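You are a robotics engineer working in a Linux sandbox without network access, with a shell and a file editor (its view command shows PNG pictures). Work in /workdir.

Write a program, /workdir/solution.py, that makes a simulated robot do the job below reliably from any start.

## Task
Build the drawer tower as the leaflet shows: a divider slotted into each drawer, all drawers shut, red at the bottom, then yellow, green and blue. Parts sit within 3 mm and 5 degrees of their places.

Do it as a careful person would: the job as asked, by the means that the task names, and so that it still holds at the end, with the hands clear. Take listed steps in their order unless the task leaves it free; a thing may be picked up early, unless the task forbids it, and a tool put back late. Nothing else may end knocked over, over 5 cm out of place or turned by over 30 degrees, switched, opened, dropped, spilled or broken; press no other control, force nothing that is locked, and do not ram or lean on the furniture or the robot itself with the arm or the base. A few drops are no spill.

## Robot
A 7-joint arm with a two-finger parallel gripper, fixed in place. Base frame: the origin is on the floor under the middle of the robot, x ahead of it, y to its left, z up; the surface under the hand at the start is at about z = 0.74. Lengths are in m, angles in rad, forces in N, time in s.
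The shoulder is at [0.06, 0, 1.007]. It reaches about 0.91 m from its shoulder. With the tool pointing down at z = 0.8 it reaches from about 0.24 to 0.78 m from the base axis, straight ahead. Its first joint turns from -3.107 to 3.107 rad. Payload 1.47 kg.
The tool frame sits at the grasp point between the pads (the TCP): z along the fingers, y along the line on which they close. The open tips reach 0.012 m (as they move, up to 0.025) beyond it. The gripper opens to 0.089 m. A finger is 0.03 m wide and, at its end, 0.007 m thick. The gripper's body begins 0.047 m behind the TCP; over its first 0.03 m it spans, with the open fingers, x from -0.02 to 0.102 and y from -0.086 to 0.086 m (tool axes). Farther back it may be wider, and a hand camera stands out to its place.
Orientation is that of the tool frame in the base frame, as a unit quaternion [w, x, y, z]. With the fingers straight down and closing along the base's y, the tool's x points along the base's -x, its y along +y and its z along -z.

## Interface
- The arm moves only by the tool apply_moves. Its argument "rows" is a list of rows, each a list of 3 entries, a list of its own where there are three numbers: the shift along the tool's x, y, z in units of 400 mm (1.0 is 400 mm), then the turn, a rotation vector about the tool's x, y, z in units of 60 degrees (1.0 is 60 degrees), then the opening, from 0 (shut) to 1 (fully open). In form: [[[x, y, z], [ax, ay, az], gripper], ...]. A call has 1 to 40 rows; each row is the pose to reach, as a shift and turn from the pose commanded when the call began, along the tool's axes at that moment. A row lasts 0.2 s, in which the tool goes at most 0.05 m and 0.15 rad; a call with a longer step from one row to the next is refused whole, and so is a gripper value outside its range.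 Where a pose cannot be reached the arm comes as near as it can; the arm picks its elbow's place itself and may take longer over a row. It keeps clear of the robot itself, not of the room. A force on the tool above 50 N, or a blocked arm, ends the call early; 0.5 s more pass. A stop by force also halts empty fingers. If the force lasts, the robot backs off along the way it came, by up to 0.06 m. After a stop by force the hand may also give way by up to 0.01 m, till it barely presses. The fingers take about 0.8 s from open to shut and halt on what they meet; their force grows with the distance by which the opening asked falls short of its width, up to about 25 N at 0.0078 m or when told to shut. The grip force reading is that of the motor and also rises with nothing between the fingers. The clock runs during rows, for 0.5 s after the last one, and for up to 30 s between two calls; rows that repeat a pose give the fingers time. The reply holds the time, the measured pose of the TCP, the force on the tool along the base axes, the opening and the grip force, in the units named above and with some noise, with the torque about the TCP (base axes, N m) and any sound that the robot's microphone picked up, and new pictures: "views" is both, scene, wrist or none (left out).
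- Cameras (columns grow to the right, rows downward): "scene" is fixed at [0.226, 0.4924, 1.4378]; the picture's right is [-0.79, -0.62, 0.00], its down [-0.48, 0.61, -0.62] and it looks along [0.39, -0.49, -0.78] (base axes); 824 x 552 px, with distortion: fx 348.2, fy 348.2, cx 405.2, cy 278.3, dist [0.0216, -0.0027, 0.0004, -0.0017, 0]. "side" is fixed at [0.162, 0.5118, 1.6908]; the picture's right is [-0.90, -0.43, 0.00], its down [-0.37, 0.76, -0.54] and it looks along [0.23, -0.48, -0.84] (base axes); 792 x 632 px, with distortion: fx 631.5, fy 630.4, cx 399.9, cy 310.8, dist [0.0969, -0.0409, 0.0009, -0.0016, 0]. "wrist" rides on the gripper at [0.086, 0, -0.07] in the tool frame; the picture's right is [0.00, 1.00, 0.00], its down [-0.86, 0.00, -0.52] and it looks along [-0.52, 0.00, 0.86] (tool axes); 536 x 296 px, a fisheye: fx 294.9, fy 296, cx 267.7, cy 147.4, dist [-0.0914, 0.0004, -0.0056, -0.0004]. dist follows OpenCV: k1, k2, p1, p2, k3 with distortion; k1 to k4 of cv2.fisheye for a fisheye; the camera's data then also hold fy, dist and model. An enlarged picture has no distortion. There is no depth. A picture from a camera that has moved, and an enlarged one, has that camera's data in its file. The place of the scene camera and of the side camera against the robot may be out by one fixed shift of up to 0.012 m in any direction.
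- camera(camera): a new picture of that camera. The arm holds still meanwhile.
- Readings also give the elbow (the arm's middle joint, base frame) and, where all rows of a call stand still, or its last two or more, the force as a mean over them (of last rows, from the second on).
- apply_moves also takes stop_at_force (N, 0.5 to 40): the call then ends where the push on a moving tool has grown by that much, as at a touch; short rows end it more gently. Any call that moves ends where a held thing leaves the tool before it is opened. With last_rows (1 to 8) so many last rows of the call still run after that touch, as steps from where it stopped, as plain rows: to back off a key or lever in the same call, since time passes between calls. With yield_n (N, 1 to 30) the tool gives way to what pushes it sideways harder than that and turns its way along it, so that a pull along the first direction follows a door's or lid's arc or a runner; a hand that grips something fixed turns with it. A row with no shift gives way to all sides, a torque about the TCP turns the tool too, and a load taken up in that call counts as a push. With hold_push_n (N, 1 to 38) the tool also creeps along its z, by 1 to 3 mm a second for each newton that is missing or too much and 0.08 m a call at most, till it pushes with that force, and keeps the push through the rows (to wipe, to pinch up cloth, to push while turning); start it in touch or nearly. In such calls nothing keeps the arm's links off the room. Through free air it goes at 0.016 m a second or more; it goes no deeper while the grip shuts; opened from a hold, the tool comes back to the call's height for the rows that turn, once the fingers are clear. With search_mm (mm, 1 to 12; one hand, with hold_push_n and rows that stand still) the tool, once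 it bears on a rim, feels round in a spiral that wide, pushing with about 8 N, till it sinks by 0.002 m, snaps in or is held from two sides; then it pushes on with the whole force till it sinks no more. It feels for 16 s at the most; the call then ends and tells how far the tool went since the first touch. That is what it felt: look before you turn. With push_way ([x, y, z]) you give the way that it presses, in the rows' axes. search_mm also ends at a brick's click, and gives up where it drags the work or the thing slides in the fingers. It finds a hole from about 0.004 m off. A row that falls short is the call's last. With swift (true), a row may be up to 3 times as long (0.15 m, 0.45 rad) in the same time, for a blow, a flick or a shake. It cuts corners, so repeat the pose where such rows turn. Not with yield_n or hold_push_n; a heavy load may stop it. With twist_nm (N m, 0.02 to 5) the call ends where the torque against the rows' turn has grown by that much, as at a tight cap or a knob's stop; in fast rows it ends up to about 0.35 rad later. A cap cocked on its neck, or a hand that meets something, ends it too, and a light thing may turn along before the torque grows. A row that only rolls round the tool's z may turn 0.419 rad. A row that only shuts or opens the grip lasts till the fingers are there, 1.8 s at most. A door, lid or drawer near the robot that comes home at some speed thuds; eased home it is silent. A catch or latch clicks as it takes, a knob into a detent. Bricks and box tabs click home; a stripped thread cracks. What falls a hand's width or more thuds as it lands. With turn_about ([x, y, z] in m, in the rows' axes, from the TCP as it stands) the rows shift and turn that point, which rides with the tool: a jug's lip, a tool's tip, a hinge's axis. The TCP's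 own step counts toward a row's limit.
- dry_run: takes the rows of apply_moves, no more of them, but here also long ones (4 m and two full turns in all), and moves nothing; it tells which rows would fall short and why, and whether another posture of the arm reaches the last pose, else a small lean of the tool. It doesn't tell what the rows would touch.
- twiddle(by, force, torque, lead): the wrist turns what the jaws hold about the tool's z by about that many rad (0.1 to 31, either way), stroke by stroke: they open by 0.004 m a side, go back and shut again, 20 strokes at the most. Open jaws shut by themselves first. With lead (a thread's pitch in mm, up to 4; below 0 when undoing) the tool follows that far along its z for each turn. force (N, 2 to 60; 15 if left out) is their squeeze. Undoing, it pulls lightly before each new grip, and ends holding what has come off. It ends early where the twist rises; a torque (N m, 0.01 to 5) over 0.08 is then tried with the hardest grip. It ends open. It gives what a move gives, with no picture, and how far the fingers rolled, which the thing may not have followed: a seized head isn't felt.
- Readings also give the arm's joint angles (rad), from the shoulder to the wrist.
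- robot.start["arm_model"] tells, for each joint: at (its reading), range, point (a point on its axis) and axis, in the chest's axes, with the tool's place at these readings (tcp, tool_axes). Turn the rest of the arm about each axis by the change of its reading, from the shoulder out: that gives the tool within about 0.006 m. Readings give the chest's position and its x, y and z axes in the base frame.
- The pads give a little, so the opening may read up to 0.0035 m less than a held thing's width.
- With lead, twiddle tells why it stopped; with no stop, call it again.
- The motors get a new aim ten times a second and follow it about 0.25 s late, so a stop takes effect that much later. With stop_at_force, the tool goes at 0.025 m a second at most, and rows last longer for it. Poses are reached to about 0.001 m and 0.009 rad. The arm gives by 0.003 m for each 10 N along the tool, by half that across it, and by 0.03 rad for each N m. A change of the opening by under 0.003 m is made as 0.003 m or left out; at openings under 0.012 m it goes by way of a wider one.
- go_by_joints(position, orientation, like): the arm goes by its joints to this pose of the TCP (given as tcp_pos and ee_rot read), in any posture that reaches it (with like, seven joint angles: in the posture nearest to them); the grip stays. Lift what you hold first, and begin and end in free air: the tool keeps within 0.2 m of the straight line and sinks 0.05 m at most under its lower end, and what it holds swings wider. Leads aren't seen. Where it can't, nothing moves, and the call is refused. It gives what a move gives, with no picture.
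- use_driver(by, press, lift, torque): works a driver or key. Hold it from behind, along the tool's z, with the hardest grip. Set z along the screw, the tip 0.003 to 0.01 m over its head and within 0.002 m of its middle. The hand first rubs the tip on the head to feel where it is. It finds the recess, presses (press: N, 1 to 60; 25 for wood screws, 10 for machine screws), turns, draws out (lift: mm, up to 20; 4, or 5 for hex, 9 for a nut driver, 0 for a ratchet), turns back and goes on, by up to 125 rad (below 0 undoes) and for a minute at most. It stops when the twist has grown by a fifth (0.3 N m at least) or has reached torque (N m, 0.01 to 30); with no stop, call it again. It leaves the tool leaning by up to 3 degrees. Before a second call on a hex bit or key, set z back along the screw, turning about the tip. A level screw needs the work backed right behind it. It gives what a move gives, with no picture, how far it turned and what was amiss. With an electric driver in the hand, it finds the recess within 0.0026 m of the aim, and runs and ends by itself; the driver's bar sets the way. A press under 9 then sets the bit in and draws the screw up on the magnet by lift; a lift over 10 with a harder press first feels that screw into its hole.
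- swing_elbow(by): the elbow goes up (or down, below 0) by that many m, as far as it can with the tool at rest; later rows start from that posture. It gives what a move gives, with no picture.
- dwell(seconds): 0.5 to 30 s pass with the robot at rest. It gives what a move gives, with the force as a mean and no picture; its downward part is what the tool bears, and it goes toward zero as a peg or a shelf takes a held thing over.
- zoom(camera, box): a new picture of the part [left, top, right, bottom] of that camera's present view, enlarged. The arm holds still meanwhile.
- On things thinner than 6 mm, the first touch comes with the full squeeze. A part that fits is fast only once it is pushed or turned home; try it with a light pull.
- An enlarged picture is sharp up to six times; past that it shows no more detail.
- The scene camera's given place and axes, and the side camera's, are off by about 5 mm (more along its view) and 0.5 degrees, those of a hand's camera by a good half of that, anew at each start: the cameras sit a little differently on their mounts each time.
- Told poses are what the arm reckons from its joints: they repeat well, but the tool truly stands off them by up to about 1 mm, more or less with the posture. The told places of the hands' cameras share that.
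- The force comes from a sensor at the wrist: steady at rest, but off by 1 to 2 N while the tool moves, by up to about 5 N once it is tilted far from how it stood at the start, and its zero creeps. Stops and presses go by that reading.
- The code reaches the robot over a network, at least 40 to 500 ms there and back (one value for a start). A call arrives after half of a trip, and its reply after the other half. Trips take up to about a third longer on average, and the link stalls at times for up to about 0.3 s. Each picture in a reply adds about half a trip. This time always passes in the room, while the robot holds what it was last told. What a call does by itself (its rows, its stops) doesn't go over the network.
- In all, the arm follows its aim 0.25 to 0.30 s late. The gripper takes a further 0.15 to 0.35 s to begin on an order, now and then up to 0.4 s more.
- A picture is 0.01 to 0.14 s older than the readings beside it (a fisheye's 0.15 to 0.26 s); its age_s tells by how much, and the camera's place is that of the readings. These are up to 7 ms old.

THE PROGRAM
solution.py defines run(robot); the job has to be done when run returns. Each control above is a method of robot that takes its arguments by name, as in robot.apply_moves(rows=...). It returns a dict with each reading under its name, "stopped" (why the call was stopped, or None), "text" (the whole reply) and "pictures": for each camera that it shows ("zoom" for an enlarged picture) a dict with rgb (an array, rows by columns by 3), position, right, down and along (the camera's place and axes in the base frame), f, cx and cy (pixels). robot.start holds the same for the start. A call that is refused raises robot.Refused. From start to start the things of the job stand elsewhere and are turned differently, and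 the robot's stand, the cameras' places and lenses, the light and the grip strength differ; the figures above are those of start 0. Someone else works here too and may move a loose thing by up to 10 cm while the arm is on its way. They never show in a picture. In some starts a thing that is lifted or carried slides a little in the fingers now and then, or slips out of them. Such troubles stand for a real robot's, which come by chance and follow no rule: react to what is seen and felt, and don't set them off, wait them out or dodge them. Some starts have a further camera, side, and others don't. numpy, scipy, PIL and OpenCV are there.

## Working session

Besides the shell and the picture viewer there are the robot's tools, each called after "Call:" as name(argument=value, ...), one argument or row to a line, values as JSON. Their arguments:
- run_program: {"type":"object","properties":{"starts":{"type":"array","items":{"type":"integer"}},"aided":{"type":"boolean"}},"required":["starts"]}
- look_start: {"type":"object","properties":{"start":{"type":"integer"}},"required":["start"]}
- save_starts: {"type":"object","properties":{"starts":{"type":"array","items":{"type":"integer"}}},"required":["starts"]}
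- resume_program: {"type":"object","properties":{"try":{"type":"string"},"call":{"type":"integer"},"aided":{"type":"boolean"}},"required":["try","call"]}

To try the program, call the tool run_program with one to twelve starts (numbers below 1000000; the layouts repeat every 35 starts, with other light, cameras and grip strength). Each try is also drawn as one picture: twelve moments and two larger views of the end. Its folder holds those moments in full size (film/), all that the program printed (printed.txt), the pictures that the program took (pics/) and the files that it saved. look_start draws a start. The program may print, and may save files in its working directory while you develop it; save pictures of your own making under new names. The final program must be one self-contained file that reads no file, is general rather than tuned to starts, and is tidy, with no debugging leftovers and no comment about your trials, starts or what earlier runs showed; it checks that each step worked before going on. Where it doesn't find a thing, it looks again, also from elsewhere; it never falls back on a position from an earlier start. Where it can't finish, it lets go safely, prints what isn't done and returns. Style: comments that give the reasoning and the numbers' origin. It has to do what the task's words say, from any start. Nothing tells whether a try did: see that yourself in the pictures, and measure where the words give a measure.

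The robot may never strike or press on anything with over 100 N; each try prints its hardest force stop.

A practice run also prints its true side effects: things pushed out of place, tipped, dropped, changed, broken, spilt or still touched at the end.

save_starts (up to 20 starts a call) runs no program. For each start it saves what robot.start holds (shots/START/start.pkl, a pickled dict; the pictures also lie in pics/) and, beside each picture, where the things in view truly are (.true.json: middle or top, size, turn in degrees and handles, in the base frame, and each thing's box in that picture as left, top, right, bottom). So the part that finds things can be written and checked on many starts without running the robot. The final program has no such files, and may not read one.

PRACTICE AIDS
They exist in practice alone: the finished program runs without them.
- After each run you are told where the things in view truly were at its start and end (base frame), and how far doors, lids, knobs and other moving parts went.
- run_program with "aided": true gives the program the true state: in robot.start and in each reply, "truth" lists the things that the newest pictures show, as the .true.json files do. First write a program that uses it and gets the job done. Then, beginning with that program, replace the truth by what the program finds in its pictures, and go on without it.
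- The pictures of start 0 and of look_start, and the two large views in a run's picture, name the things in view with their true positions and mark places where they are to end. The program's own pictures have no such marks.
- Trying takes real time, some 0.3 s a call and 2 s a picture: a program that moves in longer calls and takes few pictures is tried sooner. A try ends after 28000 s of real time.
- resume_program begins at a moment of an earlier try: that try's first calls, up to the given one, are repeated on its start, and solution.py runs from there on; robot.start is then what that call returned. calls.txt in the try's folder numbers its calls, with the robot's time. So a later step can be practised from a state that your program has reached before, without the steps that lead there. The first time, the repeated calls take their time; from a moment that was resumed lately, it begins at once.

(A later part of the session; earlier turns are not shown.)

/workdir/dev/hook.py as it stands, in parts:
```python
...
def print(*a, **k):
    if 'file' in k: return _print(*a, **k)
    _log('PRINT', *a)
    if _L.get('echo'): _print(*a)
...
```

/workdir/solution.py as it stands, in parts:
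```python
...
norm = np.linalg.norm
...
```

Call:
run_program(
  starts=[55,56,57,58,59,60,62,64,65,66],
)

```text
start 55: the program ran to its end; ended at 1025 s after 525 calls; force stops 0; side effects: none; picture: runs/044_start55/film.png
truly, at the start (base frame, m): weighted foot plate middle [0.578, -0.079, 0.749], turned -93.0 degrees; tier frame middle [0.406, 0.054, 0.763], turned 104.0 degrees; red stacking drawer middle [0.573, -0.355, 0.757], turned -90.0 degrees; black divider middle [0.421, -0.503, 0.758], turned -68.0 degrees; tier frame middle [0.614, 0.107, 0.763], turned 48.0 degrees; yellow stacking drawer middle [0.43, -0.193, 0.757], turned -17.0 degrees; black divider middle [0.454, -0.49, 0.758], turned -68.0 degrees; tier frame middle [0.399, 0.246, 0.763], turned 121.0 degrees; green stacking drawer middle [0.623, -0.198, 0.757], turned -90.0 degrees; black divider middle [0.488, -0.477, 0.758], turned -68.0 degrees; tier frame middle [0.594, 0.309, 0.763], turned -162.0 degrees; blue stacking drawer middle [0.418, -0.348, 0.757], turned -89.0 degrees; black divider middle [0.521, -0.463, 0.758], turned -68.0 degrees; tower top cover middle [0.673, -0.55, 0.754], turned 48.0 degrees; divider block middle [0.471, -0.483, 0.746], turned -68.0 degrees
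truly, at the end (base frame, m): weighted foot plate middle [0.578, -0.079, 0.749], turned -93.0 degrees; tier frame middle [0.578, -0.08, 0.815], turned -94.0 degrees; red stacking drawer middle [0.565, -0.079, 0.772], turned -94.0 degrees; black divider middle [0.579, -0.079, 0.892], turned -94.0 degrees; tier frame middle [0.578, -0.079, 0.775], turned -93.0 degrees; yellow stacking drawer middle [0.565, -0.079, 0.812], turned -94.0 degrees; black divider middle [0.579, -0.08, 0.852], turned -94.0 degrees; tier frame middle [0.578, -0.08, 0.895], turned -94.0 degrees; green stacking drawer middle [0.565, -0.079, 0.852], turned -94.0 degrees; black divider middle [0.579, -0.08, 0.812], turned -93.0 degrees; tier frame middle [0.578, -0.08, 0.855], turned -94.0 degrees; blue stacking drawer middle [0.566, -0.079, 0.892], turned -94.0 degrees; black divider middle [0.578, -0.08, 0.772], turned -94.0 degrees; tower top cover middle [0.578, -0.08, 0.926], turned 86.0 degrees
truly, parts that move: door lever turns from 0 (shut) to 40 (open) degrees: -0 at the start, -0 to -0 on the way, -0 at the end
Setback: a move ended early: stopped in row 8: the held thing left the tool.
Setback: a move ended early: stopped in row 9: the held thing left the tool.
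Setback: the fingers did not close on the cover.
The tower is built.

start 56: the program ran to its end; ended at 1055 s after 511 calls; force stops 0; side effects: none; picture: runs/044_start56/film.png
truly, at the start (base frame, m): weighted foot plate middle [0.425, 0.017, 0.749], turned 101.0 degrees; tier frame middle [0.341, 0.173, 0.763], turned -115.0 degrees; red stacking drawer middle [0.587, -0.227, 0.757], turned -99.0 degrees; black divider middle [0.342, -0.38, 0.758], turned -90.0 degrees; tier frame middle [0.611, 0.169, 0.763], turned 1.0 degrees; yellow stacking drawer middle [0.412, -0.119, 0.757], turned -92.0 degrees; black divider middle [0.378, -0.38, 0.758], turned -90.0 degrees; tier frame middle [0.381, 0.418, 0.763], turned 42.0 degrees; green stacking drawer middle [0.6, -0.041, 0.757], turned -20.0 degrees; black divider middle [0.414, -0.38, 0.758], turned -90.0 degrees; tier frame middle [0.669, 0.329, 0.763], turned 171.0 degrees; blue stacking drawer middle [0.353, -0.251, 0.757], turned -93.0 degrees; black divider middle [0.45, -0.379, 0.758], turned -90.0 degrees; tower top cover middle [0.682, -0.372, 0.754], turned 178.0 degrees; divider block middle [0.396, -0.38, 0.746], turned -90.0 degrees; drawer tower leaflet middle [0.787, -0.012, 0.873], turned -87.0 degrees
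truly, at the end (base frame, m): weighted foot plate middle [0.425, 0.017, 0.749], turned 101.0 degrees; tier frame middle [0.425, 0.017, 0.775], turned -80.0 degrees; red stacking drawer middle [0.412, 0.015, 0.772], turned -80.0 degrees; black divider middle [0.425, 0.017, 0.772], turned -80.0 degrees; tier frame middle [0.425, 0.017, 0.815], turned -80.0 degrees; yellow stacking drawer middle [0.412, 0.014, 0.812], turned -80.0 degrees; black divider middle [0.425, 0.017, 0.812], turned -80.0 degrees; tier frame middle [0.425, 0.017, 0.855], turned -80.0 degrees; green stacking drawer middle [0.412, 0.015, 0.852], turned -80.0 degrees; black divider middle [0.425, 0.017, 0.852], turned -80.0 degrees; tier frame middle [0.425, 0.017, 0.895], turned -79.0 degrees; blue stacking drawer middle [0.412, 0.014, 0.892], turned -79.0 degrees; black divider middle [0.425, 0.017, 0.892], turned -79.0 degrees; tower top cover middle [0.425, 0.018, 0.926], turned 101.0 degrees; drawer tower leaflet middle [0.787, -0.012, 0.873], turned -87.0 degrees
Setback: the frame is not where it was.
Setback: the red drawer has slid too far in the fingers.
Setback: the yellow drawer has slid too far in the fingers.
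Setback: the fingers met something on their way to the cover.
The tower is built.

start 57: the program ran to its end; ended at 661 s after 376 calls; force stops 0; side effects: none; picture: runs/044_start57/film.png
truly, at the start (base frame, m): weighted foot plate middle [0.658, -0.05, 0.749], turned -91.0 degrees; tier frame middle [0.551, 0.171, 0.763], turned 169.0 degrees; red stacking drawer middle [0.632, -0.288, 0.757], turned -98.0 degrees; black divider middle [0.491, -0.449, 0.758], turned -65.0 degrees; tier frame middle [0.682, 0.094, 0.763], turned 171.0 degrees; yellow stacking drawer middle [0.458, -0.141, 0.757], turned -12.0 degrees; black divider middle [0.524, -0.434, 0.758], turned -65.0 degrees; tier frame middle [0.477, 0.347, 0.763], turned -168.0 degrees; green stacking drawer middle [0.638, -0.171, 0.757], turned -87.0 degrees; black divider middle [0.556, -0.418, 0.758], turned -65.0 degrees; tier frame middle [0.673, 0.355, 0.763], turned -59.0 degrees; blue stacking drawer middle [0.47, -0.291, 0.757], turned -94.0 degrees; black divider middle [0.589, -0.403, 0.758], turned -65.0 degrees; tower top cover middle [0.757, -0.419, 0.754], turned 175.0 degrees
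truly, at the end (base frame, m): weighted foot plate middle [0.658, -0.05, 0.749], turned -92.0 degrees; tier frame middle [0.658, -0.049, 0.815], turned -92.0 degrees; red stacking drawer middle [0.645, -0.049, 0.772], turned -92.0 degrees; black divider middle [0.66, -0.049, 0.892], turned -91.0 degrees; tier frame middle [0.658, -0.05, 0.775], turned -92.0 degrees; yellow stacking drawer middle [0.645, -0.049, 0.812], turned -91.0 degrees; black divider middle [0.659, -0.049, 0.852], turned -91.0 degrees; tier frame middle [0.659, -0.049, 0.855], turned -92.0 degrees; green stacking drawer middle [0.646, -0.048, 0.852], turned -91.0 degrees; black divider middle [0.659, -0.049, 0.812], turned -91.0 degrees; tier frame middle [0.659, -0.049, 0.895], turned -92.0 degrees; blue stacking drawer middle [0.646, -0.048, 0.892], turned -92.0 degrees; black divider middle [0.658, -0.05, 0.772], turned -92.0 degrees; tower top cover middle [0.659, -0.048, 0.926], turned -92.0 degrees
The tower is built.

start 58: the program ran to its end; ended at 1010 s after 470 calls; force stops 0; side effects: none; picture: runs/044_start58/film.png
truly, at the start (base frame, m): weighted foot plate middle [0.548, 0.024, 0.749], turned 133.0 degrees; tier frame middle [0.354, 0.046, 0.763], turned 133.0 degrees; red stacking drawer middle [0.538, -0.241, 0.757], turned -93.0 degrees; black divider middle [0.377, -0.37, 0.758], turned -127.0 degrees; tier frame middle [0.45, 0.206, 0.763], turned -93.0 degrees; yellow stacking drawer middle [0.354, -0.098, 0.757], turned -93.0 degrees; black divider middle [0.406, -0.391, 0.758], turned -127.0 degrees; tier frame middle [0.402, 0.408, 0.763], turned 174.0 degrees; green stacking drawer middle [0.529, -0.132, 0.757], turned -91.0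 degrees; black divider middle [0.434, -0.413, 0.758], turned -127.0 degrees; tier frame middle [0.609, 0.316, 0.763], turned 129.0 degrees; blue stacking drawer middle [0.353, -0.244, 0.757], turned -102.0 degrees; black divider middle [0.463, -0.435, 0.758], turned -127.0 degrees; tower top cover middle [0.679, -0.356, 0.754], turned 170.0 degrees; divider block middle [0.42, -0.402, 0.746], turned -127.0 degrees
truly, at the end (base frame, m): weighted foot plate middle [0.548, 0.024, 0.749], turned 133.0 degrees; tier frame middle [0.548, 0.024, 0.855], turned 133.0 degrees; red stacking drawer middle [0.559, 0.033, 0.772], turned 133.0 degrees; black divider middle [0.548, 0.024, 0.772], turned -47.0 degrees; tier frame middle [0.548, 0.024, 0.775], turned 133.0 degrees; yellow stacking drawer middle [0.557, 0.033, 0.812], turned 133.0 degrees; black divider middle [0.547, 0.025, 0.812], turned 133.0 degrees; tier frame middle [0.548, 0.024, 0.895], turned 133.0 degrees; green stacking drawer middle [0.557, 0.033, 0.852], turned 133.0 degrees; black divider middle [0.547, 0.024, 0.852], turned -47.0 degrees; tier frame middle [0.548, 0.024, 0.815], turned 133.0 degrees; blue stacking drawer middle [0.558, 0.033, 0.892], turned 133.0 degrees; black divider middle [0.549, 0.023, 0.892], turned -47.0 degrees; tower top cover middle [0.548, 0.024, 0.926], turned 133.0 degrees
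truly, parts that move: door lever turns from 0 (shut) to 40 (open) degrees: -0 at the start, -0 to -0 on the way, -0 at the end
Setback: a move ended early: stopped in row 15: the held thing left the tool.
The tower is built.

start 59: the program ran to its end; ended at 1056 s after 489 calls; force stops 0; side effects: none; picture: runs/044_start59/film.png
truly, at the start (base frame, m): weighted foot plate middle [0.501, -0.045, 0.749], turned -78.0 degrees; tier frame middle [0.442, 0.132, 0.763], turned 175.0 degrees; red stacking drawer middle [0.632, -0.324, 0.757], turned -73.0 degrees; black divider middle [0.345, -0.408, 0.758], turned -91.0 degrees; tier frame middle [0.665, 0.034, 0.763], turned 129.0 degrees; yellow stacking drawer middle [0.411, -0.178, 0.757], turned -88.0 degrees; black divider middle [0.381, -0.409, 0.758], turned -91.0 degrees; tier frame middle [0.416, 0.293, 0.763], turned 163.0 degrees; green stacking drawer middle [0.655, -0.181, 0.757], turned -85.0 degrees; black divider middle [0.417, -0.41, 0.758], turned -91.0 degrees; tier frame middle [0.586, 0.193, 0.763], turned 112.0 degrees; blue stacking drawer middle [0.43, -0.298, 0.757], turned -95.0 degrees; black divider middle [0.453, -0.411, 0.758], turned -91.0 degrees; tower top cover middle [0.68, -0.5, 0.754], turned -89.0 degrees; divider block middle [0.399, -0.41, 0.746], turned -91.0 degrees
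truly, at the end (base frame, m): weighted foot plate middle [0.501, -0.045, 0.749], turned -78.0 degrees; tier frame middle [0.501, -0.045, 0.775], turned -77.0 degrees; red stacking drawer middle [0.488, -0.048, 0.772], turned -77.0 degrees; black divider middle [0.502, -0.045, 0.892], turned -78.0 degrees; tier frame middle [0.501, -0.045, 0.815], turned -77.0 degrees; yellow stacking drawer middle [0.488, -0.047, 0.812], turned -78.0 degrees; black divider middle [0.501, -0.045, 0.772], turned -77.0 degrees; tier frame middle [0.502, -0.045, 0.895], turned -78.0 degrees; green stacking drawer middle [0.489, -0.047, 0.852], turned -78.0 degrees; black divider middle [0.501, -0.045, 0.812], turned -78.0 degrees; tier frame middle [0.501, -0.045, 0.855], turned -78.0 degrees; blue stacking drawer middle [0.489, -0.048, 0.892], turned -78.0 degrees; black divider middle [0.502, -0.045, 0.852], turned -78.0 degrees; tower top cover middle [0.502, -0.045, 0.926], turned -78.0 degrees
Setback: a move ended early: stopped in row 7: the held thing left the tool.
Setback: a move ended early: stopped in row 10: the held thing left the tool.
The tower is built.

start 60: the program ran to its end; ended at 697 s after 395 calls; force stops 0; side effects: none; picture: runs/044_start60/film.png
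truly, at the start (base frame, m): weighted foot plate middle [0.589, 0.031, 0.749], turned -61.0 degrees; tier frame middle [0.399, 0.148, 0.763], turned -106.0 degrees; red stacking drawer middle [0.745, -0.228, 0.757], turned 13.0 degrees; black divider middle [0.345, -0.367, 0.758], turned -96.0 degrees; tier frame middle [0.59, 0.217, 0.763], turned 60.0 degrees; yellow stacking drawer middle [0.415, -0.102, 0.757], turned -103.0 degrees; black divider middle [0.381, -0.37, 0.758], turned -96.0 degrees; tier frame middle [0.393, 0.355, 0.763], turned -119.0 degrees; green stacking drawer middle [0.597, -0.142, 0.757], turned -78.0 degrees; black divider middle [0.417, -0.374, 0.758], turned -96.0 degrees; tier frame middle [0.649, 0.371, 0.763], turned -65.0 degrees; blue stacking drawer middle [0.428, -0.248, 0.757], turned -95.0 degrees; black divider middle [0.453, -0.378, 0.758], turned -96.0 degrees; tower top cover middle [0.72, -0.442, 0.754], turned 129.0 degrees; divider block middle [0.399, -0.372, 0.746], turned -96.0 degrees
truly, at the end (base frame, m): weighted foot plate middle [0.589, 0.031, 0.749], turned -61.0 degrees; tier frame middle [0.589, 0.031, 0.775], turned -61.0 degrees; red stacking drawer middle [0.578, 0.024, 0.772], turned -61.0 degrees; black divider middle [0.589, 0.031, 0.892], turned -60.0 degrees; tier frame middle [0.589, 0.031, 0.815], turned -61.0 degrees; yellow stacking drawer middle [0.578, 0.024, 0.812], turned -60.0 degrees; black divider middle [0.589, 0.031, 0.852], turned -60.0 degrees; tier frame middle [0.589, 0.031, 0.855], turned -60.0 degrees; green stacking drawer middle [0.578, 0.024, 0.852], turned -60.0 degrees; black divider middle [0.589, 0.031, 0.812], turned -60.0 degrees; tier frame middle [0.589,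 0.031, 0.895], turned -60.0 degrees; blue stacking drawer middle [0.578, 0.024, 0.892], turned -60.0 degrees; black divider middle [0.589, 0.031, 0.772], turned -61.0 degrees; tower top cover middle [0.589, 0.03, 0.926], turned 120.0 degrees
truly, parts that move: door lever turns from 0 (shut) to 40 (open) degrees: -0 at the start, -0 to -0 on the way, -0 at the end
The tower is built.

start 62: the program ran to its end; ended at 670 s after 368 calls; force stops 0; side effects: none; picture: runs/044_start62/film.png
truly, at the start (base frame, m): weighted foot plate middle [0.629, -0.099, 0.749], turned -85.0 degrees; tier frame middle [0.514, 0.06, 0.763], turned -172.0 degrees; red stacking drawer middle [0.592, -0.377, 0.757], turned -99.0 degrees; black divider middle [0.415, -0.536, 0.758], turned -72.0 degrees; tier frame middle [0.454, -0.111, 0.763], turned 170.0 degrees; yellow stacking drawer middle [0.429, -0.269, 0.757], turned -92.0 degrees; black divider middle [0.45, -0.524, 0.758], turned -72.0 degrees; tier frame middle [0.4, 0.219, 0.763], turned -166.0 degrees; green stacking drawer middle [0.603, -0.237, 0.757], turned -94.0 degrees; black divider middle [0.484, -0.513, 0.758], turned -72.0 degrees; tier frame middle [0.569, 0.244, 0.763], turned -117.0 degrees; blue stacking drawer middle [0.418, -0.384, 0.757], turned -89.0 degrees; black divider middle [0.518, -0.502, 0.758], turned -72.0 degrees; tower top cover middle [0.704, -0.531, 0.754], turned -124.0 degrees; divider block middle [0.467, -0.519, 0.746], turned -72.0 degrees; drawer tower leaflet middle [0.831, -0.194, 0.873], turned -92.0 degrees
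truly, at the end (base frame, m): weighted foot plate middle [0.629, -0.099, 0.749], turned -85.0 degrees; tier frame middle [0.63, -0.099, 0.815], turned -85.0 degrees; red stacking drawer middle [0.617, -0.1, 0.772], turned -85.0 degrees; black divider middle [0.631, -0.099, 0.892], turned -85.0 degrees; tier frame middle [0.63, -0.099, 0.775], turned -85.0 degrees; yellow stacking drawer middle [0.617, -0.1, 0.812], turned -85.0 degrees; black divider middle [0.63, -0.099, 0.852], turned -85.0 degrees; tier frame middle [0.631, -0.099, 0.895], turned -85.0 degrees; green stacking drawer middle [0.617, -0.1, 0.852], turned -85.0 degrees; black divider middle [0.63, -0.099, 0.812], turned -85.0 degrees; tier frame middle [0.63, -0.099, 0.855], turned -85.0 degrees; blue stacking drawer middle [0.618, -0.1, 0.892], turned -85.0 degrees; black divider middle [0.63, -0.099, 0.772], turned -85.0 degrees; tower top cover middle [0.631, -0.099, 0.926], turned -85.0 degrees
The tower is built.

start 64: the program ran to its end; ended at 1572 s after 743 calls; force stops 0; side effects: none; picture: runs/044_start64/film.png
truly, at the start (base frame, m): weighted foot plate middle [0.56, 0.1, 0.749], turned -63.0 degrees; tier frame middle [0.392, 0.083, 0.763], turned -112.0 degrees; red stacking drawer middle [0.601, -0.207, 0.757], turned -91.0 degrees; black divider middle [0.375, -0.339, 0.758], turned -99.0 degrees; tier frame middle [0.585, 0.269, 0.763], turned -12.0 degrees; yellow stacking drawer middle [0.395, -0.047, 0.757], turned -91.0 degrees; black divider middle [0.411, -0.344, 0.758], turned -99.0 degrees; tier frame middle [0.432, 0.312, 0.763], turned -96.0 degrees; green stacking drawer middle [0.592, -0.063, 0.757], turned 116.0 degrees; black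 divider middle [0.446, -0.35, 0.758], turned -99.0 degrees; tier frame middle [0.521, 0.452, 0.763], turned 166.0 degrees; blue stacking drawer middle [0.401, -0.214, 0.757], turned -97.0 degrees; black divider middle [0.482, -0.355, 0.758], turned -99.0 degrees; tower top cover middle [0.722, -0.361, 0.754], turned 18.0 degrees; divider block middle [0.429, -0.347, 0.746], turned -99.0 degrees
truly, at the end (base frame, m): weighted foot plate middle [0.56, 0.1, 0.749], turned -63.0 degrees; tier frame middle [0.561, 0.1, 0.775], turned -63.0 degrees; red stacking drawer middle [0.549, 0.094, 0.772], turned -63.0 degrees; black divider middle [0.562, 0.1, 0.852], turned -63.0 degrees; tier frame middle [0.561, 0.1, 0.815], turned -63.0 degrees; yellow stacking drawer middle [0.55, 0.093, 0.812], turned -63.0 degrees; black divider middle [0.56, 0.1, 0.772], turned -63.0 degrees; tier frame middle [0.561, 0.099, 0.855], turned -63.0 degrees; green stacking drawer middle [0.55, 0.094, 0.852], turned -63.0 degrees; black divider middle [0.562, 0.099, 0.812], turned 117.0 degrees; tier frame middle [0.561, 0.1, 0.895], turned -63.0 degrees; blue stacking drawer middle [0.55, 0.094, 0.892], turned -63.0 degrees; black divider middle [0.561, 0.1, 0.892], turned -63.0 degrees; tower top cover middle [0.561, 0.1, 0.926], turned 117.0 degrees
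Setback: a move ended early: stopped in row 9: the held thing left the tool.
Setback: the red drawer had come open.
Setback: a move ended early: stopped in row 6: the held thing left the tool.
Setback: a move ended early: stopped in row 9: the held thing left the tool.
Setback: the arm falls short of its aim.
The tower is built.

start 65: the program ran to its end; ended at 1404 s after 635 calls; force stops 0; side effects: none; picture: runs/044_start65/film.png
truly, at the start (base frame, m): weighted foot plate middle [0.652, -0.019, 0.749], turned -86.0 degrees; tier frame middle [0.449, 0.037, 0.763], turned -40.0 degrees; red stacking drawer middle [0.751, -0.31, 0.757], turned -92.0 degrees; black divider middle [0.448, -0.419, 0.758], turned -104.0 degrees; tier frame middle [0.66, 0.139, 0.763], turned 37.0 degrees; yellow stacking drawer middle [0.463, -0.167, 0.757], turned -105.0 degrees; black divider middle [0.483, -0.428, 0.758], turned -104.0 degrees; tier frame middle [0.493, 0.386, 0.763], turned -119.0 degrees; green stacking drawer middle [0.669, -0.181, 0.757], turned -91.0 degrees; black divider middle [0.517, -0.437, 0.758], turned -104.0 degrees; tier frame middle [0.729, 0.345, 0.763], turned -62.0 degrees; blue stacking drawer middle [0.484, -0.305, 0.757], turned -96.0 degrees; black divider middle [0.552, -0.446, 0.758], turned -104.0 degrees; tower top cover middle [0.682, -0.455, 0.754], turned -122.0 degrees; divider block middle [0.5, -0.433, 0.746], turned -104.0 degrees
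truly, at the end (base frame, m): weighted foot plate middle [0.652, -0.019, 0.749], turned -86.0 degrees; tier frame middle [0.652, -0.019, 0.775], turned -86.0 degrees; red stacking drawer middle [0.64, -0.02, 0.772], turned -86.0 degrees; black divider middle [0.653, -0.019, 0.772], turned -86.0 degrees; tier frame middle [0.653, -0.019, 0.815], turned -86.0 degrees; yellow stacking drawer middle [0.64, -0.021, 0.812], turned -86.0 degrees; black divider middle [0.653, -0.02, 0.812], turned -86.0 degrees; tier frame middle [0.653, -0.019, 0.855], turned -86.0 degrees; green stacking drawer middle [0.64, -0.019, 0.852], turned -86.0 degrees; black divider middle [0.653, -0.018, 0.852], turned -86.0 degrees; tier frame middle [0.653, -0.019, 0.895], turned -86.0 degrees; blue stacking drawer middle [0.64, -0.019, 0.892], turned -86.0 degrees; black divider middle [0.653, -0.017, 0.892], turned -86.0 degrees; tower top cover middle [0.653, -0.019, 0.926], turned -86.0 degrees
truly, parts that move: door lever turns from 0 (shut) to 40 (open) degrees: -0 at the start, -0 to -0 on the way, -0 at the end
Setback: the fingers did not close on the frame.
Setback: a move ended early: stopped in row 9: the held thing left the tool.
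Setback: a move ended early: stopped in row 8: the held thing left the tool.
The tower is built.

start 66: the program ran to its end; ended at 819 s after 397 calls; force stops 0; side effects: none; picture: runs/044_start66/film.png
truly, at the start (base frame, m): weighted foot plate middle [0.576, -0.03, 0.749], turned 99.0 degrees; tier frame middle [0.369, 0.044, 0.763], turned -20.0 degrees; red stacking drawer middle [0.581, -0.285, 0.757], turned -89.0 degrees; black divider middle [0.381, -0.432, 0.758], turned -100.0 degrees; tier frame middle [0.58, 0.128, 0.763], turned 75.0 degrees; yellow stacking drawer middle [0.414, -0.124, 0.757], turned 104.0 degrees; black divider middle [0.417, -0.438, 0.758], turned -100.0 degrees; tier frame middle [0.415, 0.21, 0.763], turned 173.0 degrees; green stacking drawer middle [0.585, -0.151, 0.757], turned -88.0 degrees; black divider middle [0.452, -0.444, 0.758], turned -100.0 degrees; tier frame middle [0.516, 0.383, 0.763], turned 87.0 degrees; blue stacking drawer middle [0.415, -0.29, 0.757], turned -70.0 degrees; black divider middle [0.488, -0.45, 0.758], turned -100.0 degrees; tower top cover middle [0.727, -0.446, 0.754], turned 13.0 degrees; divider block middle [0.434, -0.441, 0.746], turned -100.0 degrees
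truly, at the end (base frame, m): weighted foot plate middle [0.576, -0.03, 0.749], turned 99.0 degrees; tier frame middle [0.576, -0.03, 0.775], turned -81.0 degrees; red stacking drawer middle [0.564, -0.032, 0.772], turned -81.0 degrees; black divider middle [0.577, -0.029, 0.812], turned -81.0 degrees; tier frame middle [0.577, -0.03, 0.815], turned -81.0 degrees; yellow stacking drawer middle [0.564, -0.031, 0.812], turned -81.0 degrees; black divider middle [0.577, -0.03, 0.772], turned -81.0 degrees; tier frame middle [0.577, -0.03, 0.855], turned -81.0 degrees; green stacking drawer middle [0.564, -0.032, 0.852], turned -81.0 degrees; black divider middle [0.577, -0.03, 0.852], turned -81.0 degrees; tier frame middle [0.577, -0.03, 0.895], turned -81.0 degrees; blue stacking drawer middle [0.564, -0.031, 0.892], turned -81.0 degrees; black divider middle [0.577, -0.029, 0.892], turned -81.0 degrees; tower top cover middle [0.577, -0.03, 0.926], turned 99.0 degrees
The tower is built.
```

```bash
cd /workdir && ls runs/044_start58 runs/044_start58/film | head -50; cat runs/044_start64/printed.txt
```

```text
runs/044_start58:
calls.txt
film
film.png
pics
printed.txt
solution.py

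runs/044_start58/film:
00_0s.png
01_28s.png
02_81s.png
03_128s.png
04_172s.png
05_247s.png
06_311s.png
07_432s.png
08_540s.png
09_671s.png
10_922s.png
11_1010s.png
Setback: a move ended early: stopped in row 9: the held thing left the tool.
Setback: the red drawer had come open.
Setback: a move ended early: stopped in row 6: the held thing left the tool.
Setback: a move ended early: stopped in row 9: the held thing left the tool.
Setback: the arm falls short of its aim.
The tower is built.
```

View /workdir/runs/044_start64/film.png

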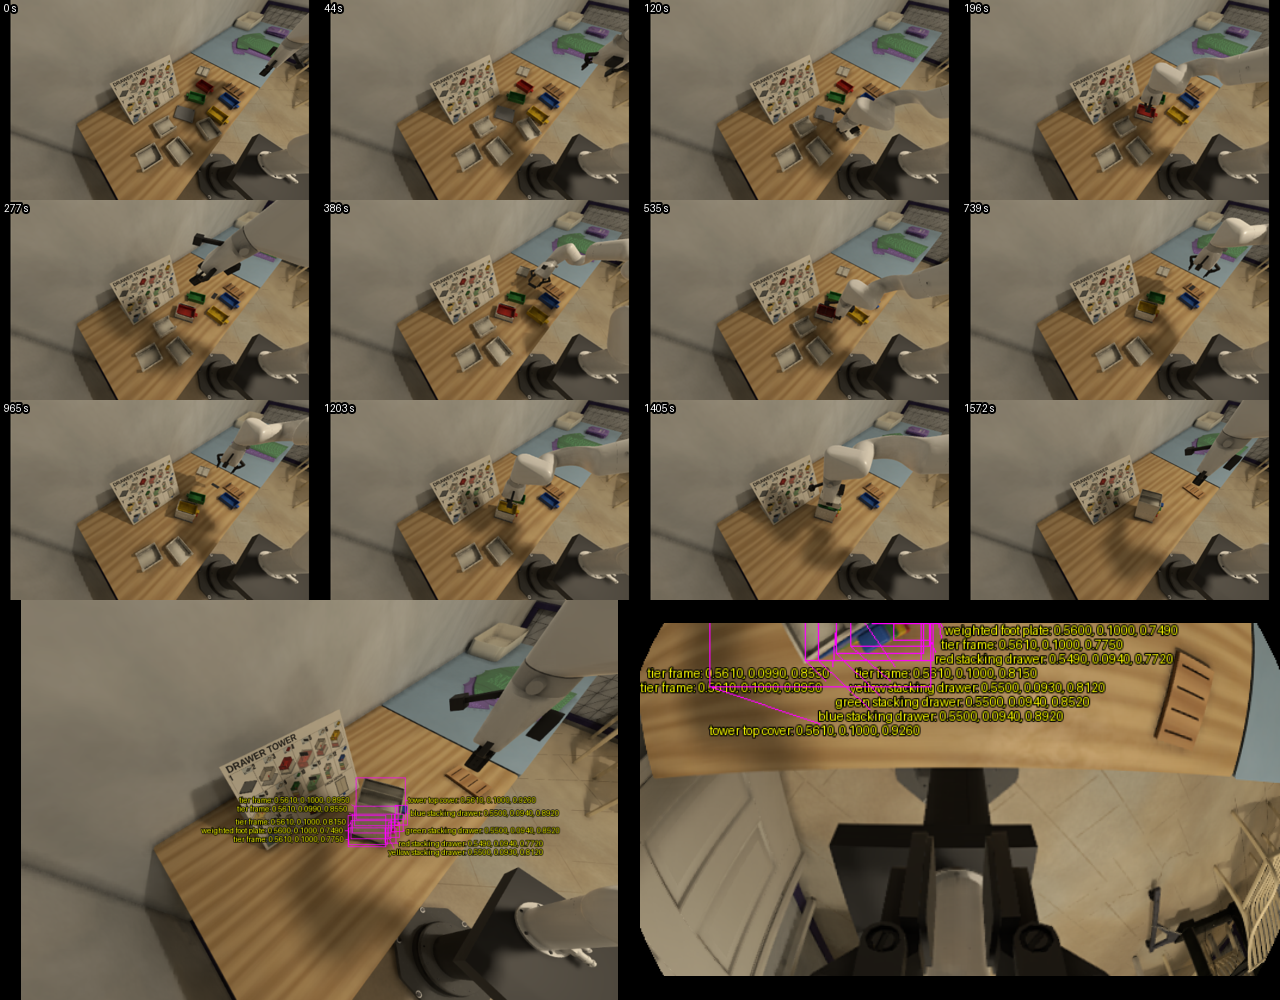

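View /workdir/runs/044_start58/film.png

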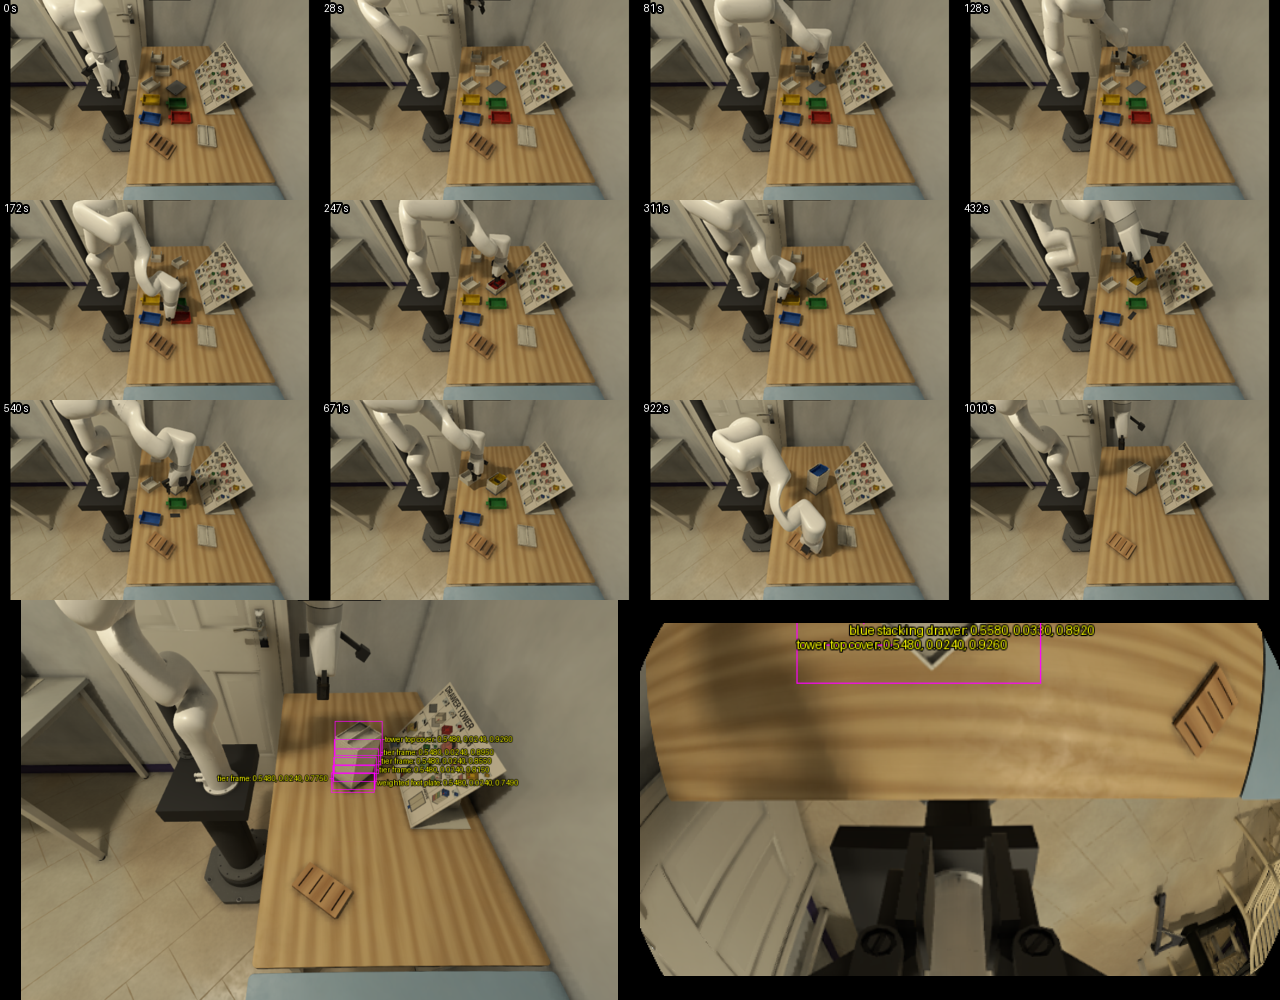

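```bash
cd /workdir && cat > dev/check044.py <<'EOF'
import numpy as np
# (x, y, turn) per part, bottom tier first, copied from the true end positions of run 044
R = {
55: dict(p=(.578,-.079,-93), f=[(.578,-.079,-93),(.578,-.080,-94),(.578,-.080,-94),(.578,-.080,-94)], d=[(.565,-.079,-94),(.565,-.079,-94),(.565,-.079,-94),(.566,-.079,-94)], v=[(.578,-.080,-94),(.579,-.080,-93),(.579,-.080,-94),(.579,-.079,-94)], c=(.578,-.080,86)),
56: dict(p=(.425,.017,101), f=[(.425,.017,-80)]*3+[(.425,.017,-79)], d=[(.412,.015,-80),(.412,.014,-80),(.412,.015,-80),(.412,.014,-79)], v=[(.425,.017,-80)]*3+[(.425,.017,-79)], c=(.425,.018,101)),
57: dict(p=(.658,-.050,-92), f=[(.658,-.050,-92),(.658,-.049,-92),(.659,-.049,-92),(.659,-.049,-92)], d=[(.645,-.049,-92),(.645,-.049,-91),(.646,-.048,-91),(.646,-.048,-92)], v=[(.658,-.050,-92),(.659,-.049,-91),(.659,-.049,-91),(.660,-.049,-91)], c=(.659,-.048,-92)),
58: dict(p=(.548,.024,133), f=[(.548,.024,133)]*4, d=[(.559,.033,133),(.557,.033,133),(.557,.033,133),(.558,.033,133)], v=[(.548,.024,-47),(.547,.025,133),(.547,.024,-47),(.549,.023,-47)], c=(.548,.024,133)),
59: dict(p=(.501,-.045,-78), f=[(.501,-.045,-77),(.501,-.045,-77),(.501,-.045,-78),(.502,-.045,-78)], d=[(.488,-.048,-77),(.488,-.047,-78),(.489,-.047,-78),(.489,-.048,-78)], v=[(.501,-.045,-77),(.501,-.045,-78),(.502,-.045,-78),(.502,-.045,-78)], c=(.502,-.045,-78)),
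60: dict(p=(.589,.031,-61), f=[(.589,.031,-61),(.589,.031,-61),(.589,.031,-60),(.589,.031,-60)], d=[(.578,.024,-61)]+[(.578,.024,-60)]*3, v=[(.589,.031,-61)]+[(.589,.031,-60)]*3, c=(.589,.030,120)),
62: dict(p=(.629,-.099,-85), f=[(.630,-.099,-85)]*3+[(.631,-.099,-85)], d=[(.617,-.100,-85)]*3+[(.618,-.100,-85)], v=[(.630,-.099,-85)]*3+[(.631,-.099,-85)], c=(.631,-.099,-85)),
64: dict(p=(.560,.100,-63), f=[(.561,.100,-63),(.561,.100,-63),(.561,.099,-63),(.561,.100,-63)], d=[(.549,.094,-63),(.550,.093,-63),(.550,.094,-63),(.550,.094,-63)], v=[(.560,.100,-63),(.562,.099,117),(.562,.100,-63),(.561,.100,-63)], c=(.561,.100,117)),
65: dict(p=(.652,-.019,-86), f=[(.652,-.019,-86)]+[(.653,-.019,-86)]*3, d=[(.640,-.020,-86),(.640,-.021,-86),(.640,-.019,-86),(.640,-.019,-86)], v=[(.653,-.019,-86),(.653,-.020,-86),(.653,-.018,-86),(.653,-.017,-86)], c=(.653,-.019,-86)),
66: dict(p=(.576,-.030,99), f=[(.576,-.030,-81)]+[(.577,-.030,-81)]*3, d=[(.564,-.032,-81),(.564,-.031,-81),(.564,-.032,-81),(.564,-.031,-81)], v=[(.577,-.030,-81),(.577,-.029,-81),(.577,-.030,-81),(.577,-.029,-81)], c=(.577,-.030,99)),
}
half = lambda a: abs((a + 90) % 180 - 90)
for s, r in R.items():
    P = np.array(r['p'][:2]); worst = {}
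    def note(k, e, a): worst[k] = max(worst.get(k, (0, 0))[0], 1e3*e), max(worst.get(k, (0, 0))[1], half(a))
    for f, d, v in zip(r['f'], r['d'], r['v']):
        t = np.radians(f[2]); front = np.array([np.sin(t), -np.cos(t)])
        note('frame', np.linalg.norm(np.array(f[:2]) - P), f[2] - r['p'][2])
        note('drawer', np.linalg.norm(np.array(d[:2]) - P - .0126*front), d[2] - r['p'][2])
        note('divider', np.linalg.norm(np.array(v[:2]) - P), v[2] - r['p'][2])
    note('cover', np.linalg.norm(np.array(r['c'][:2]) - P), r['c'][2] - r['p'][2])
    print(s, '  '.join('%s %.1f mm %d deg' % (k, *w) for k, w in worst.items()))
EOF
python3 dev/check044.py; cmp solution.py runs/044_start58/solution.py && echo same_file; grep -nE "open\(|pickle|imwrite|np\.save|truth|import " solution.py | head -20; grep -niE "start [0-9]|trial|earlier run|debug" solution.py | head
```

```text
55 frame 1.0 mm 1 deg  drawer 1.0 mm 1 deg  divider 1.4 mm 1 deg  cover 1.0 mm 1 deg
56 frame 0.0 mm 1 deg  drawer 1.0 mm 1 deg  divider 0.0 mm 1 deg  cover 1.0 mm 0 deg
57 frame 1.4 mm 0 deg  drawer 1.7 mm 1 deg  divider 2.2 mm 1 deg  cover 2.2 mm 0 deg
58 frame 0.0 mm 0 deg  drawer 1.8 mm 0 deg  divider 1.4 mm 0 deg  cover 0.0 mm 0 deg
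59 frame 1.0 mm 1 deg  drawer 1.1 mm 1 deg  divider 1.0 mm 1 deg  cover 1.0 mm 0 deg
60 frame 0.0 mm 1 deg  drawer 0.9 mm 1 deg  divider 0.0 mm 1 deg  cover 1.0 mm 1 deg
62 frame 2.0 mm 0 deg  drawer 1.6 mm 0 deg  divider 2.0 mm 0 deg  cover 2.0 mm 0 deg
64 frame 1.4 mm 0 deg  drawer 1.8 mm 0 deg  divider 2.2 mm 0 deg  cover 1.0 mm 0 deg
65 frame 1.0 mm 0 deg  drawer 1.3 mm 0 deg  divider 2.2 mm 0 deg  cover 1.0 mm 0 deg
66 frame 1.0 mm 0 deg  drawer 1.1 mm 0 deg  divider 1.4 mm 0 deg  cover 1.0 mm 0 deg
same_file
10:import itertools
11:from contextlib import suppress
12:from functools import lru_cache
14:import cv2
15:import numpy as np
16:from scipy import fft
17:from scipy.spatial.transform import Rotation
```

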